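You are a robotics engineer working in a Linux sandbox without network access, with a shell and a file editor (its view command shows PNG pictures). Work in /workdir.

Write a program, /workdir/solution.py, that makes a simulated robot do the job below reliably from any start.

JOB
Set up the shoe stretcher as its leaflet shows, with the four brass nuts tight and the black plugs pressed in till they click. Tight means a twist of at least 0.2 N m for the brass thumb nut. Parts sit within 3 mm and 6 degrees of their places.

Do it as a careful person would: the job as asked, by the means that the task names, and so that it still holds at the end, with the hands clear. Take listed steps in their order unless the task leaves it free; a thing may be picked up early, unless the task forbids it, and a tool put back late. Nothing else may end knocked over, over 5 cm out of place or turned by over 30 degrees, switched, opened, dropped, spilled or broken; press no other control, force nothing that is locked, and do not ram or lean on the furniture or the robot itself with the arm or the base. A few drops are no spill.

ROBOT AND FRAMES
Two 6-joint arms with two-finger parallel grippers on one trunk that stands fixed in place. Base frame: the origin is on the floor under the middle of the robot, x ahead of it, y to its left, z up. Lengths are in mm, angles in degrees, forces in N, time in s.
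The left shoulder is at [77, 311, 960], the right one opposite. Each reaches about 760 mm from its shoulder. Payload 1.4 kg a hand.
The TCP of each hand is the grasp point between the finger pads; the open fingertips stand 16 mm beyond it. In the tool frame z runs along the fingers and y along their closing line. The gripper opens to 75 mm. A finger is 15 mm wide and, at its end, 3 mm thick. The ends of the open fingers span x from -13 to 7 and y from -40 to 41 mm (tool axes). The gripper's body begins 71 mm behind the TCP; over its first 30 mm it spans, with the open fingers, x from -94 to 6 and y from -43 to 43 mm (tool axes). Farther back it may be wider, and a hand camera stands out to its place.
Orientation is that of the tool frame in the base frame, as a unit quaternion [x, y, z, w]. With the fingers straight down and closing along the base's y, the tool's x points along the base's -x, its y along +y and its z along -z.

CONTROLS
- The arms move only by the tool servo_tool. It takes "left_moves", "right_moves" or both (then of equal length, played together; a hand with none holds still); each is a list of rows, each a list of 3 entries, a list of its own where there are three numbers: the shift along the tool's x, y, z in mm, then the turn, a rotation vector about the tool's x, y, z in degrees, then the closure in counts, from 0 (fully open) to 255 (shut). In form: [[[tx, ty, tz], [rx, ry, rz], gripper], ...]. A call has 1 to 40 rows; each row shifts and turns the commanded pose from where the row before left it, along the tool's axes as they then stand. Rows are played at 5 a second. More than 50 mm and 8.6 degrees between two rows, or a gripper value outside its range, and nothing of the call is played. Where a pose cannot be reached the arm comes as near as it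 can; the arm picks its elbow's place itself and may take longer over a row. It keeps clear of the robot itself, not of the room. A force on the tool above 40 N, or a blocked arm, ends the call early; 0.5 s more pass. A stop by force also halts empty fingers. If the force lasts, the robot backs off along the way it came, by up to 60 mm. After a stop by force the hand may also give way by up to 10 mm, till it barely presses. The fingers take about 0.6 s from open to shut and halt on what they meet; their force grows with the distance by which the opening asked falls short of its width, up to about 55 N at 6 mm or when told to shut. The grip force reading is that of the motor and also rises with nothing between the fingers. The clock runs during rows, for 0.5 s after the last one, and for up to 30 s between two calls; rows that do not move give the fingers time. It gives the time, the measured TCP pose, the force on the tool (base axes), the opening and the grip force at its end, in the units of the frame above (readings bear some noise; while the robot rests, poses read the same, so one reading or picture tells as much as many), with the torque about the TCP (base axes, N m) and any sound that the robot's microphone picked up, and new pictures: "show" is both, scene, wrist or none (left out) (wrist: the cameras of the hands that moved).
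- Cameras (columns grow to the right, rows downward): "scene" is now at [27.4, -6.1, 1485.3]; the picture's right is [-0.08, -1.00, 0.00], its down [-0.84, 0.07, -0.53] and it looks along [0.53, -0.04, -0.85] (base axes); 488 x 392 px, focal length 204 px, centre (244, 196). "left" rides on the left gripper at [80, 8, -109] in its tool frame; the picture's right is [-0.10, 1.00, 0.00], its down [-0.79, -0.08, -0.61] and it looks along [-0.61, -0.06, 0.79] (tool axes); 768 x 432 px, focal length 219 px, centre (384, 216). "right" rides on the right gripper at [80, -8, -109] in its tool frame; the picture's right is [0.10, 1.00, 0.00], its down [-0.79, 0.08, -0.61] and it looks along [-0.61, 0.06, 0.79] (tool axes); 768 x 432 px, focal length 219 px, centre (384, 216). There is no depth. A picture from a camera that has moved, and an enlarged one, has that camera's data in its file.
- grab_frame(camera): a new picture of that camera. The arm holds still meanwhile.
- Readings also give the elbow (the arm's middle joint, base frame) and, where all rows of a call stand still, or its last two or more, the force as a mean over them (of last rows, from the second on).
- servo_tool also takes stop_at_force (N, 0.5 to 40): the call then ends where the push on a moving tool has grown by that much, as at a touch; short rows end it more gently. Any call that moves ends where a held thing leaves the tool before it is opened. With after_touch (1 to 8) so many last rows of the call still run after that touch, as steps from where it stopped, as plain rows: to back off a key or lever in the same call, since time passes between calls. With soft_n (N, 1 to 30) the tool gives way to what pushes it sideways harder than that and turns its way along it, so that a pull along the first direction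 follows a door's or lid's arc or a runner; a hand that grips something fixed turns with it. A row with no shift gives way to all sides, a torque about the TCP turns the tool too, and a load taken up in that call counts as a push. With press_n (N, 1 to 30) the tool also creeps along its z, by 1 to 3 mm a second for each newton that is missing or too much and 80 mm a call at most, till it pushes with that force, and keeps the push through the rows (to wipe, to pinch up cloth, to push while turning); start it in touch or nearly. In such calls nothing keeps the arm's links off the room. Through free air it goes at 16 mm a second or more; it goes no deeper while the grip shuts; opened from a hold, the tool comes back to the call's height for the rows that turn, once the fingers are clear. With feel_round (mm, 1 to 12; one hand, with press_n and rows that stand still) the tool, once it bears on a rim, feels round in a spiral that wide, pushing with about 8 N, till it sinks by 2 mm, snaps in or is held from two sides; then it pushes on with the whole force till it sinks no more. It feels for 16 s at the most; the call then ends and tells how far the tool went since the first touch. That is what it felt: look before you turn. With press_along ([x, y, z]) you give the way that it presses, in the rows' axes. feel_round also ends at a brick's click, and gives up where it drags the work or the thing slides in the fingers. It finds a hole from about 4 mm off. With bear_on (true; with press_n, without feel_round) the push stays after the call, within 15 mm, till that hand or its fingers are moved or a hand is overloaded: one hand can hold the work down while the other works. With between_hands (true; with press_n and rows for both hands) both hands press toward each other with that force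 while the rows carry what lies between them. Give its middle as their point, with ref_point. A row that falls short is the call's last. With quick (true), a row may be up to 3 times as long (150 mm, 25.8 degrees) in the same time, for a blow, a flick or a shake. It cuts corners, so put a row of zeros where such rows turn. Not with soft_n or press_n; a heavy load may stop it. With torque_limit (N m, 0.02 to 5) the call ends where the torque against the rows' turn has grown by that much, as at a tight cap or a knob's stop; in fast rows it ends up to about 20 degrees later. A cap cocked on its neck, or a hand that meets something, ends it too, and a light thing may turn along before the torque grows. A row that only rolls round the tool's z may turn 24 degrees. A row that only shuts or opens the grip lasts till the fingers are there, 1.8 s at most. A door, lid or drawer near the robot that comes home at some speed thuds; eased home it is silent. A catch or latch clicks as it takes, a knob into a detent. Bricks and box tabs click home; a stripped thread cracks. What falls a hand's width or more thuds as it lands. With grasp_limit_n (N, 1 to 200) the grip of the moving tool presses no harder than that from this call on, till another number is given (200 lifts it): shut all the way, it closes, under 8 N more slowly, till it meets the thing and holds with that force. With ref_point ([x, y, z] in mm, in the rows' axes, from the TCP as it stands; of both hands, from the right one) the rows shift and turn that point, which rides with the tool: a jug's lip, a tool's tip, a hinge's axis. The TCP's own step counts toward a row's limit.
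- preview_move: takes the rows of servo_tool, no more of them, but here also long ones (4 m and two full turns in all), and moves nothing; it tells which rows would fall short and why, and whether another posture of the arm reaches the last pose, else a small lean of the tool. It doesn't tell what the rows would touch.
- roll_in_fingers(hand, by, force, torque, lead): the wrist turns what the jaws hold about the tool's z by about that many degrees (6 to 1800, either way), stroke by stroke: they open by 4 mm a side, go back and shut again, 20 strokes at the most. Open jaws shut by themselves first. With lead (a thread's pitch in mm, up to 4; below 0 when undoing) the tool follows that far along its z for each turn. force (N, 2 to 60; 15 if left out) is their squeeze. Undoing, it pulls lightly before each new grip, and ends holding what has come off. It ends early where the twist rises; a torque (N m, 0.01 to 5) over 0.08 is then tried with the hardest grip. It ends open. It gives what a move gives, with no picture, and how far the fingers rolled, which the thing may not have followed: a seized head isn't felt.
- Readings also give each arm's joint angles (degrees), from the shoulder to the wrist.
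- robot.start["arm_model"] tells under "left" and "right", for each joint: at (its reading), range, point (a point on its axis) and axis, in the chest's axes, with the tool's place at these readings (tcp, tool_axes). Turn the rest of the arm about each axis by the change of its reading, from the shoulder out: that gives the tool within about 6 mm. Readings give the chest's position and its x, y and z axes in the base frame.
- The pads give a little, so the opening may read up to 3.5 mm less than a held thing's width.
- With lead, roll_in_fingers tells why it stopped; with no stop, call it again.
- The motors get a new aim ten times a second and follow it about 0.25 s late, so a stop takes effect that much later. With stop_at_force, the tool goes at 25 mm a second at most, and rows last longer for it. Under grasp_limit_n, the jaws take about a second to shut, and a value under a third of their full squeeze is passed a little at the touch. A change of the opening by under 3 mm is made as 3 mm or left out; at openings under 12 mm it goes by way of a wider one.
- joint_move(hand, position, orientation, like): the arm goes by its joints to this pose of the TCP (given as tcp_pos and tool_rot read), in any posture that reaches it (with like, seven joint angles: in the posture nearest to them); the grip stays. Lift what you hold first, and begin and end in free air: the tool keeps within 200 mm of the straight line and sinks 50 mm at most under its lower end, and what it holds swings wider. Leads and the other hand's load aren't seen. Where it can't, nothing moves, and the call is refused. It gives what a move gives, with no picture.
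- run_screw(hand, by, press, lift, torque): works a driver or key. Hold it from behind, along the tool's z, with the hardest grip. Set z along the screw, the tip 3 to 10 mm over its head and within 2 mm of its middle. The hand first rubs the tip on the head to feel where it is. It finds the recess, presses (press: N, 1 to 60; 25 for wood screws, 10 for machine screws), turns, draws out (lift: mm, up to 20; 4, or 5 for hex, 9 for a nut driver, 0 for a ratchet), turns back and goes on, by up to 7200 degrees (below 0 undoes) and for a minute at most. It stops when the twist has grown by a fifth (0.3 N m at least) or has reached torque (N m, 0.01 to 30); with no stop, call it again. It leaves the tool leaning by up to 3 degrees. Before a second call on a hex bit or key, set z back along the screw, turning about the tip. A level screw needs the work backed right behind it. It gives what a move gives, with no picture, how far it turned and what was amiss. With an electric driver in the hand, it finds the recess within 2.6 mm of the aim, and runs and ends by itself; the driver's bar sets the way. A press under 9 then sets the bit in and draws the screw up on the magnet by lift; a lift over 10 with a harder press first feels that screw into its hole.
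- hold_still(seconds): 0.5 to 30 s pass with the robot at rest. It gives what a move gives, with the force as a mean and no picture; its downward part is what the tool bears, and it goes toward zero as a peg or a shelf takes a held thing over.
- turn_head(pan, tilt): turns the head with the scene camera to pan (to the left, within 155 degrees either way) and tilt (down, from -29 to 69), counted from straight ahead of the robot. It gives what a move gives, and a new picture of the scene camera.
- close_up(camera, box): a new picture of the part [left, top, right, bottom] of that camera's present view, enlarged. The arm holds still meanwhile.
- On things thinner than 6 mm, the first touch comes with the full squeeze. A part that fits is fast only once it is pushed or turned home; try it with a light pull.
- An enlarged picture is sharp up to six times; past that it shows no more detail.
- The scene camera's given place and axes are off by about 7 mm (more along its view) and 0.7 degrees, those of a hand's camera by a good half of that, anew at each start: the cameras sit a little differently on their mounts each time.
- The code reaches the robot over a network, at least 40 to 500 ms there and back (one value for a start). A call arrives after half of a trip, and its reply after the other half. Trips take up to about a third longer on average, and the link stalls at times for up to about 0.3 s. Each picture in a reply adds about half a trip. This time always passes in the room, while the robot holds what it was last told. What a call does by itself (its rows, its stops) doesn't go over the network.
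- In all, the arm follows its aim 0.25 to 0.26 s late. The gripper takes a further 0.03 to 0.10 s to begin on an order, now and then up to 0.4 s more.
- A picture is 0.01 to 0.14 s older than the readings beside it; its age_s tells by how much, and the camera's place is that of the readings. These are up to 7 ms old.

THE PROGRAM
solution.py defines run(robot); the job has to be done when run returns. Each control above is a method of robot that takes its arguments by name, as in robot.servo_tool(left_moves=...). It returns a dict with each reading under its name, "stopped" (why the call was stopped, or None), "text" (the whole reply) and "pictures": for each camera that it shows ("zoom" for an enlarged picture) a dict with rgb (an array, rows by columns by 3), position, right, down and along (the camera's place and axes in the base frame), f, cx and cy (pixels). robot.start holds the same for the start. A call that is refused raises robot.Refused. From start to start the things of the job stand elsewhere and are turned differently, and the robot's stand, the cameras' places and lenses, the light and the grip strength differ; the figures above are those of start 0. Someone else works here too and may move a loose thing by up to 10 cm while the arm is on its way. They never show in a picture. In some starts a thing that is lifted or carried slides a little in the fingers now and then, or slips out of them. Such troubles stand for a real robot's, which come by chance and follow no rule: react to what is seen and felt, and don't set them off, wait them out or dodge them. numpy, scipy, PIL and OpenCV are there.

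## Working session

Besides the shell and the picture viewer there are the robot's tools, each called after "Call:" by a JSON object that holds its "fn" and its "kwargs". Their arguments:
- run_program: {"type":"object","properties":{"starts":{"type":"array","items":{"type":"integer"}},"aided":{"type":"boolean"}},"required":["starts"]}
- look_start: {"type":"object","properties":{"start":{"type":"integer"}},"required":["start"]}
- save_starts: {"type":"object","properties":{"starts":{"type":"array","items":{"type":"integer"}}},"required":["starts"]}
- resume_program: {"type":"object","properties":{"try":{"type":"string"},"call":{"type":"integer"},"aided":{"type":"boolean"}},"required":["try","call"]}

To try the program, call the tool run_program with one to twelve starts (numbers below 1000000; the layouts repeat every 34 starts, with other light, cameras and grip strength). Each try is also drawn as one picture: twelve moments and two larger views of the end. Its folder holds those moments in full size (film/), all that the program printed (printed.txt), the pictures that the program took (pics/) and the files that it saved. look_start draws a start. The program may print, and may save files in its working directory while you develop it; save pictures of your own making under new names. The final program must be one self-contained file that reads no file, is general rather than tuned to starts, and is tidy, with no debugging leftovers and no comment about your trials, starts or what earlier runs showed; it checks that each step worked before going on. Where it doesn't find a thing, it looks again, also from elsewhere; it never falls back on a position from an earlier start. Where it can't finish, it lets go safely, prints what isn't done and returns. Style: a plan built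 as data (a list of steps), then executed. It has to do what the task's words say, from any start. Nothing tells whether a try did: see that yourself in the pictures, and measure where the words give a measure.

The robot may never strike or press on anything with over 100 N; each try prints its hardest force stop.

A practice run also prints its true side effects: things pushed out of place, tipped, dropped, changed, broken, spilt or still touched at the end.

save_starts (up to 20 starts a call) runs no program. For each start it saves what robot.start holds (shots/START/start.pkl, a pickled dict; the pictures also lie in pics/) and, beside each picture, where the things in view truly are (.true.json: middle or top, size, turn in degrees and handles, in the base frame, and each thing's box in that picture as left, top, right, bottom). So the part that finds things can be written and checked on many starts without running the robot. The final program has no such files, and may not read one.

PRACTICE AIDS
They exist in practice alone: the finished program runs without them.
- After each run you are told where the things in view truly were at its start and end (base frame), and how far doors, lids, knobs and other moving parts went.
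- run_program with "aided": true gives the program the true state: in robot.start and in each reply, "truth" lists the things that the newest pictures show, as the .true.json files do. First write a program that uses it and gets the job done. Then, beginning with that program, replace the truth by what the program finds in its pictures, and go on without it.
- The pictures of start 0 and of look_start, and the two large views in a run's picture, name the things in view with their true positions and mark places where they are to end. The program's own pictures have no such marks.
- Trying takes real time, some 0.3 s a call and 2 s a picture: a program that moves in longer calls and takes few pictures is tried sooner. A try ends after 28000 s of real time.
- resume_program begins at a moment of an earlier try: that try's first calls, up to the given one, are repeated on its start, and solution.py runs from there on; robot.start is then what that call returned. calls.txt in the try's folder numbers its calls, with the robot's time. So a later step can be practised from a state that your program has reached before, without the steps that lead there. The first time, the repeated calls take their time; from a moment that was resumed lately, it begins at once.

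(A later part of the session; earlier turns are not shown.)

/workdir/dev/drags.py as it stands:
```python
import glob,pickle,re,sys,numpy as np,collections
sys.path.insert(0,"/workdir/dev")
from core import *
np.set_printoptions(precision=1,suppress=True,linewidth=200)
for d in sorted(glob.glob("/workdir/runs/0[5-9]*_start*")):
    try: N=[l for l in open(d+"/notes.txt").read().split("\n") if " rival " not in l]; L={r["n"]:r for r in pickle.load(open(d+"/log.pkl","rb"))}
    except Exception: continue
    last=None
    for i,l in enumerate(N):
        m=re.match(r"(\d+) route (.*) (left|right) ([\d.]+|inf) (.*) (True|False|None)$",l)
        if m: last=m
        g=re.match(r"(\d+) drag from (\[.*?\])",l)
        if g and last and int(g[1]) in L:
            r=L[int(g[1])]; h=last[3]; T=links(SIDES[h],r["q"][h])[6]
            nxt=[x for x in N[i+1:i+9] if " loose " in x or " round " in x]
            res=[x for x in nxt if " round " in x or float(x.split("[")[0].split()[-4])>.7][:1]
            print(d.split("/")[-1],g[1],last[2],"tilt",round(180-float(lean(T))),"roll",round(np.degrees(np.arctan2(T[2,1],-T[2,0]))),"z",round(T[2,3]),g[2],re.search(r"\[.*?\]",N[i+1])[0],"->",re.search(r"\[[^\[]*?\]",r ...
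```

```bash
cd /workdir; sed -i 's/float(x.split("\[")\[0\].split()\[-4\])>.7/float(re.search(r" (\\d\\.\\d\\d) ",x)[1])>.7/' dev/drags.py; python3 dev/drags.py
```

```text
050_start13 533 plug tilt 57 roll -90 z 769 [ 2.8 -0.5  6. ] [-140.3   34.3  -10.9] -> [-1.8 -5.7 -1.8]
050_start14 74 heel riser tilt 14 roll -179 z 766 [-1.7  1.3  1.7] [39.1 20.9  0.2] -> [-0.3 -1.9  0.3]
050_start15 79 heel riser tilt 19 roll -7 z 776 [0.4 0.6 1.7] [ 3.6 29.7 -0.1] -> [ 1.7 -0.9  0.3]
050_start3 83 heel riser tilt 17 roll 178 z 774 [ 0.1 -0.   3.7] [49.  -0.1 -0.4] -> [1.  0.5 0.8]
050_start3 119 wedge tilt 22 roll 180 z 782 [-1.   1.   3.1] [ 45.4 -73.4  -9.8] -> [-0.3 -1.6 -0. ]
050_start3 155 wedge tilt 21 roll 179 z 781 [-1.1  1.   2.5] [ 34.6 -13.6  -5.7] -> [-0.1 -1.6  0.1]
050_start3 180 wedge tilt 21 roll 179 z 781 [-1.2  1.1  2.5] [ 32.5 -21.2  -8.3] -> [ 0.  -1.4 -0.1]
050_start3 205 wedge tilt 21 roll 179 z 781 [-1.7  0.5  2.6] [ 32.2 -20.9  -7.7] -> None
050_start3 228 wedge tilt 23 roll 180 z 782 [-1.1  0.9  2.9] [ 44.9 -73.7 -10.2] -> None
050_start7 95 heel riser tilt 14 roll 5 z 772 [-0.1 -0.9  2.2] [-6.1 26.  -0.3] -> [ 2.6 -1.3  0.3]
051_start13 471 plug tilt 64 roll -90 z 773 [ 0.4 -0.3 -0.6] [-52.8  -1.7 -15.4] -> [ 1.  -4.4 -3.2]
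051_start13 499 plug tilt 68 roll -90 z 772 [-1.2 -0.6 -2.2] [-78.9  -8.2 -15.1] -> [-0.6 -2.9 -0.3]
051_start13 526 plug tilt 67 roll -90 z 772 [ 0.4 -0.  -1.8] [-108.    -7.1  -15.2] -> [ -0.8  -3.7 192. ]
051_start13 555 plug tilt 60 roll -90 z 773 [ 1.1 -0.7  0.8] [-51.7 -20.7 -14.9] -> [ -0.4  -4.8 134.3]
051_start14 76 heel riser tilt 15 roll -178 z 766 [-2.6 -1.9  1.8] [22.5 11.5  0.1] -> [-1.9 -3.6 -3.5]
051_start15 81 heel riser tilt 19 roll -7 z 776 [-0.   0.7  1.8] [ 1.9 28.2 -0.1] -> [ 1.8 -1.7 -0.3]
051_start7 101 heel riser tilt 14 roll 5 z 771 [-0.  -0.5  1.6] [-6.3 27.5 -1.6] -> [ 2.7 -5.   0.4]
053_start15 79 heel riser tilt 19 roll -6 z 776 [-0.2  0.3  1.3] [ 3.9 29.7 -0.1] -> [ 2.  -0.8  0.2]
053_start7 80 heel riser tilt 15 roll 5 z 772 [-1.1 -0.2  1.8] [-3.6 26.3 -1.6] -> [-0.1 -5.   0.4]
053_start7 653 heel block tilt 17 roll 174 z 793 [-0.3 -0.1  2.2] [58.7 -0.7 -5. ] -> [-56.5,   0.3,   0. ]
053_start7 669 heel block tilt 17 roll 174 z 793 [-0.4 -0.1  2.1] [58.  -3.2 -4.6] -> [-53.9,   2.6,   0. ]
053_start7 685 heel block tilt 17 roll 172 z 792 [-0.9 -0.4  2.1] [53.6  0.1 -3.4] -> [-47.4,  -0.7,   0. ]
053_start7 720 heel block tilt 17 roll 175 z 793 [ 0.3 -0.9  2.1] [85.2 15.4 -4.8] -> None
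053_start7 754 heel block tilt 18 roll 175 z 793 [-1.9  0.4  2.1] [75.5 37.1 -7.2] -> [-64.4, -29.5,   0. ]
053_start7 772 heel block tilt 18 roll 173 z 793 [-1.4  0.7  2.1] [58.4 -0.2 -4.5] -> [-55. ,  -0.4,   0. ]
053_start7 790 heel block tilt 18 roll 173 z 793 [-1.5 -0.1  2.2] [58.8  1.6 -4. ] -> [-55.1,  -1.5,   0. ]
053_start7 808 heel block tilt 18 roll 171 z 792 [-1.9  0.2  2.2] [57.1 -9.8 -2.5] -> [-51.8,   8.8,   0. ]
053_start7 826 heel block tilt 18 roll 171 z 792 [-1.5  1.1  2.1] [54.9 -9.7 -1.6] -> None
053_start7 875 heel block tilt 18 roll 172 z 792 [-1.9 -0.1  2.1] [49.1 26.8 -5.4] -> [-46.5, -26. ,   0. ]
053_start7 893 heel block tilt 17 roll 173 z 793 [-1.2 -0.3  2.2] [23.3  0.8 -0.4] -> [-13.1  -0.   -3.2]
053_start8 668 instep block tilt 65 roll -91 z 760 [-0.7 -0.9 -0.7] [-69.4   4.7  -0.1] -> [1.8 2.8 0.8]
055_start13 475 plug tilt 64 roll -90 z 772 [ 0.2  0.3 -1.6] [-45.5  -0.5   0.9] -> [ 6.9 -2.6  3.2]
055_start17 397 plug tilt 21 roll -100 z 770 [-0.5  0.2 -1.2] [-24.7  -0.6   0.7] -> [   6.7    4.5 -122.3]
055_start17 411 plug tilt 16 roll 73 z 758 [ 0.5  0.6 -1. ] [-18.3 -19.3  -4.1] -> [ 0.5 -1.   1.3]
055_start17 716 heel block tilt 49 roll -92 z 792 [-1.  -1.1 -2.7] [-99.6   3.7   1. ] -> [ 4.   3.2 -3.5]
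055_start7 96 heel riser tilt 40 roll -96 z 763 [-1.6  1.5 -1.8] [40.6 19.6 -0.9] -> [-0.8 -1.1 -0.1]
055_start7 761 heel block tilt 23 roll 94 z 775 [-1.7 -0.5 -1.5] [ 42.7 -66.8  -3.4] -> [-18.9   0.4 -25.5]
056_start23 533 instep block tilt 66 roll -87 z 764 [-0.4 -0.7 -1.8] [-70.4 -68.8   0.2] -> [1.  3.1 1.5]
056_start24 741 instep block tilt 57 roll -91 z 781 [ 0.2 -0.9 -2.8] [-102.2    1.2   -2.7] -> [ 1.5 -2.1  0.8]
056_start25 85 heel riser tilt 27 roll -94 z 760 [ 0.8 -0.5 -0.5] [-69.5  15.1  -2.6] -> [-0.9 -1.3 -1.2]
057_start28 84 heel riser tilt 34 roll 91 z 762 [ 0.3 -0.1 -0.3] [ 24.2 -10.8  -0.6] -> [0.2 0.8 0.1]
057_start29 151 heel riser tilt 33 roll 96 z 759 [-0.3 -0.5 -0.9] [-41.6 -13.3  -0.5] -> [1.8 0.3 0.9]
060_start1 125 wedge tilt 59 roll -63 z 752 [-1.2  0.6 -2. ] [-69.8 -15.1  -0.1] -> [ 3.7  2.7 -2.8]
060_start25 79 heel riser tilt 26 roll 91 z 756 [ 0.6 -1.2 -0.9] [38.8  7.8 -2.2] -> [ 2.9 -0.9 -0.2]
060_start25 153 wedge tilt 66 roll 34 z 783 [ 1.  -1.   1.8] [-68.   10.6  -2.6] -> [2.5 0.9 0.2]
060_start31 111 heel riser tilt 27 roll 9 z 764 [ 0.8  0.7 -0.5] [ -2.9 -73.8  -1.7] -> [0.5 1.7 1.7]
060_start31 120 heel riser tilt 27 roll 10 z 763 [-0.7 -0.3 -1.5] [  0.7 -71.   -0.6] -> [ 0.3 -0.5  2.5]
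060_start33 82 heel riser tilt 28 roll 36 z 768 [-2.2  0.   1.7] [ -1.3 -68.3  -0.4] -> [-1.2  4.2  0.8]
060_start47 713 plug tilt 59 roll -90 z 772 [-0.6  0.4 -2.2] [-50.5 -11.3 -14.3] -> [29. ,  5.7,  0. ]
060_start47 736 plug tilt 56 roll -89 z 776 [ 1.1 -0.2  0.8] [-78.1  -2.7 -16.5] -> [71. ,  3.2, -1.8]
060_start59 85 heel riser tilt 27 roll -94 z 759 [ 1.2  0.7 -1.4] [-70.4  16.3  -2.2] -> [-1.3 -4.  -1.3]
060_start59 142 wedge tilt 66 roll 34 z 781 [ 1.1  0.1 -0.4] [-68.   14.1  -1.2] -> [ 0.4  1.7 -0.7]
061_start47 579 plug tilt 59 roll -90 z 772 [-0.2 -0.  -1.8] [-52.4 -13.3 -14.2] -> [26.3,  9.4,  0. ]
061_start47 606 plug tilt 56 roll -89 z 774 [-0.5 -0.3 -0.5] [-54.6  -2.7 -15.4] -> [60.9, 17.8, -1.8]
061_start47 632 plug tilt 52 roll 91 z 778 [-0.6  0.8 -1.3] [-51.9  12.2 -10.9] -> [33.7, -6.3, -2. ]
061_start47 671 plug tilt 17 roll 86 z 760 [ 1.6  0.8 -1. ] [  1.8 -15.8   0.7] -> [  0.2  -2.  190.5]
062_start35 133 wedge tilt 59 roll -63 z 753 [-0.2  0.2 -2. ] [-68.7 -15.6  -0.6] -> [ 5.6  2.4 -2.1]
062_start40 449 plug tilt 46 roll -88 z 765 [ 0.1 -0.1 -0.9] [ 0.4 75.7 -9.1] -> [-76.7, -32.8,   0. ]
062_start40 489 plug tilt 46 roll -88 z 764 [-1.1 -0.3 -1.9] [ 23.3  72.7 -11.1] -> [-18.2, -54.6,  -2. ]
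062_start41 120 heel riser tilt 36 roll -96 z 762 [ 0.5 -0.4 -1. ] [43.1 20.9 -0.8] -> [-0.3 -0.7  0.7]
062_start41 674 heel block tilt 31 roll -71 z 792 [-1.7  0.3 -0. ] [44.1 10.  -0.8] -> [-5.6 -1.9  1.4]
062_start42 638 instep block tilt 51 roll 64 z 766 [ 0.1 -0.8  2. ] [-68.6  30.9  -3. ] -> [ 6.8  2.  16.3]
064_start35 65 instep block tilt 47 roll 62 z 750 [-0.4 -0.1 -1.8] [-77.7  14.3 -15.8] -> [ 72.5, -11.5,   0. ]
064_start35 105 instep block tilt 53 roll -62 z 748 [ 0.   0.7 -2.7] [-58.4 -32.    0.5] -> [3.7 0.6 1.5]
064_start35 140 wedge tilt 59 roll -63 z 753 [-0.4 -0.3 -2.1] [-68.6 -14.3  -0.5] -> [ 7.   3.  -4.7]
065_start35 63 instep block tilt 47 roll 63 z 750 [-0.5  0.3 -1.9] [-78.4  14.6 -15.9] -> [ 71.8, -11.3,   0. ]
065_start35 107 instep block tilt 49 roll 60 z 754 [-0.1 -0.3  0.2] [-58.5  49.9 -17.9] -> [ 38. , -23.8,   0. ]
065_start35 140 wedge tilt 59 roll -63 z 753 [-2.2 -0.4 -2.3] [-80.7 -15.9 -23.6] -> [79.3, 21.2,  0. ]
065_start35 158 wedge tilt 59 roll -64 z 758 [ 1.7 -0.6  2.3] [-71.8  -2.6  -4.5] -> [ 8.5  0.4 -1.7]
065_start35 215 right outer toe tilt 8 roll -96 z 754 [ 0.7 -0.8 -1.1] [-29.   -7.2  -5.3] -> [ 1.6 -0.8  0.6]
065_start35 265 right outer toe tilt 13 roll -88 z 754 [2.3 0.2 0.8] [-27.4  -4.9  -2.8] -> [ 3.3 -1.2 -0.3]
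065_start35 277 right outer toe tilt 21 roll -86 z 770 [ 0.7 -0.3 -2.1] [29.3  0.5 -4.9] -> [1.2 2.2 0.5]
065_start35 289 right outer toe tilt 12 roll -88 z 752 [ 0.6 -0.9 -1.6] [-26.2  -4.5  -0.7] -> [ 0.8 -2.1 -0.2]
065_start35 301 right outer toe tilt 20 roll -87 z 773 [ 2.2 -0.   1.1] [26.1 -0.1 -3.3] -> [-0.2  3.   1. ]
065_start35 313 right outer toe tilt 12 roll -87 z 751 [ 0.4 -0.1 -1.4] [-28.   -4.6  -1.9] -> [ 0.9 -1.8 -0.3]
065_start35 327 right outer toe tilt 20 roll -84 z 771 [ 1.6 -0.4 -0.5] [29.9 -0.1 -4.5] -> [ 1.2 -2.9 -2.7]
065_start35 339 right outer toe tilt 13 roll 86 z 755 [ 4.3 -0.   3.3] [-30.9  -0.   -4.3] -> [ 4.5 -2.5  0.1]
065_start35 350 right outer toe tilt 20 roll 94 z 772 [-0.5 -0.7 -2.7] [28.9  3.1 -4.9] -> [ 2.4 -1.   0.3]
065_start35 362 right outer toe tilt 14 roll 83 z 755 [4.  0.2 3.2] [-29.1  -0.5  -3.6] -> [ 5.1 -0.   0.1]
065_start35 374 right outer toe tilt 8 roll 83 z 751 [ 0.7 -0.8 -1.7] [-28.8   0.2  -4.3] -> [-1.9 -2.1  2.5]
065_start35 385 right outer toe tilt 29 roll -101 z 772 [-4.5 -1.1 -4.2] [ 0.6 21.1 -1. ] -> [ 0.6 -1.4 -0.2]
065_start35 396 right outer toe tilt 17 roll -110 z 769 [-3.1 -0.4 -4.1] [-1.5 23.6 -3.9] -> [ 1.3  1.8 -0.3]
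```

```bash
cd /workdir; ls; wc -l src/*; cat build.py release.py dev/stub.py dev/lab.py
```

```text
build.py
dev
held
mont.py
old
pics
release.py
runs
shots
solution.py
src
start0
v
   171 src/a_geometry.py
   129 src/b_shapes.py
   146 src/c_vision.py
   333 src/d_arm.py
   247 src/e_search.py
   215 src/f_room.py
   427 src/g_plans.py
   256 src/h_job.py
   530 src/i_hands.py
    92 src/z_plan.py
  2546 total
import glob,sys
src="".join(open(f).read() for f in sorted(glob.glob("/workdir/src/[a-z]_*.py")))
open(sys.argv[1] if len(sys.argv)>1 else "/workdir/dev/core.py","w").write(src)
"""dev only: writes the self-contained solution.py from src/, without the note() statements"""
import ast,glob,re,sys,subprocess
src="".join(open(f).read() for f in sorted(glob.glob("/workdir/src/[a-z]_*.py")))
lines=src.split("\n"); drop=set()
for n in ast.walk(ast.parse(src)):
    if isinstance(n,ast.Expr) and isinstance(n.value,ast.Call) and getattr(n.value.func,"id","")=="note": drop|=set(range(n.lineno-1,n.end_lineno))
    if isinstance(n,ast.FunctionDef) and n.name=="note": drop|=set(range(n.lineno-1,n.end_lineno+2))
out="\n".join(l for i,l in enumerate(lines) if i not in drop)
ast.parse(out); assert not re.search(r"\bnote\(",out)
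open(sys.argv[1] if len(sys.argv)>1 else "/workdir/solution.py","w").write(out); print(len(out.split("\n")),"lines")
import sys; sys.path.insert(0,"/workdir/dev")
from lab import *
def run(robot):
    go(robot)
"""dev harness: overlays, logs, checkpoints"""
import os
os.environ.setdefault("OMP_NUM_THREADS","1"); os.environ.setdefault("OPENBLAS_NUM_THREADS","1")
import core as K, numpy as np, cv2, pickle, copy, time, traceback
from core import *
np.set_printoptions(precision=1,suppress=True,linewidth=220)
N=[0]; LOG=[]; OV={"on":True}
def note(*w): print(N[0],*[("%.2f"%x if isinstance(x,float) else x) for x in w],file=open("notes.txt","a"))
K.note=note
_call=K.Link.call
KNOWN=("left_","right_","chest","head","right joints","left joints","text","stopped","pictures","clock","stops so far")
def call(s,control,**kw):
    r=_call(s,control,**kw); N[0]+=1
    LOG.append({k:v for k,v in r.items() if k!="pictures"}|dict(n=N[0],call=control,kw=kw,cmd={h:a.command.copy() for h,a in s.arms.items()},q={h:a.q for h,a in s.arms.items()}))
    if r.get("stopped"): note("   !",control,r["stopped"])
    x={k:v for k,v in r.items() if not k.startswith(KNOWN) and not(isinstance(v,str) and v=="" and (k=="taken" or "f, cx" in k))}
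    if x: note("   +",x)
    return r
K.Link.call=call
_track=K.track
def track(view,shape,guess,doubt,cover=(),*a,**k):
    f=_track(view,shape,guess,doubt,cover,*a,**k)
    kind=[k_ for k_,v in SHAPES.items() if v is shape]
    if kind and kind[0] in OV.get("dump",()) and view.size[0]<1000:
        os.makedirs("views",exist_ok=True); v=copy.copy(view); v.rgb=v.rgb.astype(np.float16); pickle.dump((kind[0],v,f.pose,cover[:1],f.share),open(f"views/{N[0]:04d}.pkl","wb"))
    if not OV["on"] or view.size[0]>1000: return f
    if OV.get("view") is not view: OV.update(view=view,im=np.uint8(np.clip(view.rgb[...,::-1]/255,0,1)**.7*255).copy(),n=N[0])
    im=OV["im"]
    for pose,col in ((guess,(0,0,255)),(f.pose,(0,255,0))):
        for u in view.pixels(at(pose,visible_edges(view,shape,pose,cover)[1])).round().astype(int): im[u[1]:u[1]+(2 if col[1] else 1),u[0]:u[0]+(2 if col[1] else 1)]=col
    os.makedirs("ov",exist_ok=True); cv2.putText(im,str(OV["n"]),(3,16),0,.6,(255,0,255),2); cv2.imwrite(f"ov/{OV['n']:04d}.jpg",im,[1,88]); return f
K.track=track
def save(): pickle.dump(LOG,open("log.pkl","wb"))
def keep(name,job,extra=None):
    for l in job.link.lenses.values(): l.rgb=None
    r=job.link.robot; job.link.robot=None; os.makedirs("ck",exist_ok=True); pickle.dump((job,extra,N[0]),open(f"ck/{name}.pkl","wb")); job.link.robot=r; note("CHECKPOINT",name)
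def back(path,robot):
    job,extra,N[0]=pickle.load(open("/workdir/runs/"+path+".pkl","rb")); job.link.robot=robot; return job,extra
def upgrade(J):
    """bring an older checkpoint up to date"""
    for a in J.arms:
        if not hasattr(a,"shunned"): a.shunned=[]
        c=a.calibration
        if not hasattr(c,"tie"):
            k=Calibration(c.sign,c.base); k.views,k.finger_views=c.views,c.finger_views; [k.solve() for _ in range(4)]; a.calibration=k
    if not hasattr(J.room,"bare"): J.room.bare=J.room.table&(J.room.clutter<=TABLE); J.room.upset=set()
    for p in J.room.parts:
        p.kind=p.kind.replace("spare bar","plug stand")
        if not hasattr(p,"ambiguous"): p.ambiguous=p.kind=="plug"
    return J
def txt():
    r=LOG[-1]; note("     TEXT",[l for l in r["text"].split("\n") if l.split(":")[0] not in r])
def go(robot,ck=None,first=0,last=99):
    """run the plan from a checkpoint, keeping one after every step"""
    try:
        if ck:
            J,i=back(ck,robot); J.__class__=Job; upgrade(J); first=first or i+1
        else: J=Job(robot)
        for i,step in list(enumerate(PLAN))[first:last+1]:
            t=time.process_time(); ok=J.do(step); note("STEP",i,step.title,ok,"clock %.0f cpu %.0f"%(max([l.get("clock",0) for l in LOG[-9:]]+[0]),time.process_time()-t))
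            if not ok: print("FAILED",i,step.title); break
            keep(f"s{i}",J,i)
        else: print("DONE")
        J.withdraw()
    except Exception: traceback.print_exc(file=__import__("sys").stdout)
    save()
def auto(robot,cases):
    """cases: (run, step of checkpoint, last step); picks the one whose moment this is"""
    def gap(c):
        L=pickle.load(open(f"/workdir/runs/{c[0]}/log.pkl","rb")); n=[int(l.split()[0]) for l in open(f"/workdir/runs/{c[0]}/notes.txt") if l.strip().endswith(f"CHECKPOINT s{c[1]}")][0]
        r=[x for x in L if x["n"]<=n and "left_tcp_pos" in x][-1]
        return abs(r["clock"]-robot.start.get("clock",0))
    c=min(cases,key=gap); print("case",c,gap(c)); go(robot,f"{c[0]}/ck/s{c[1]}",last=c[2])
```

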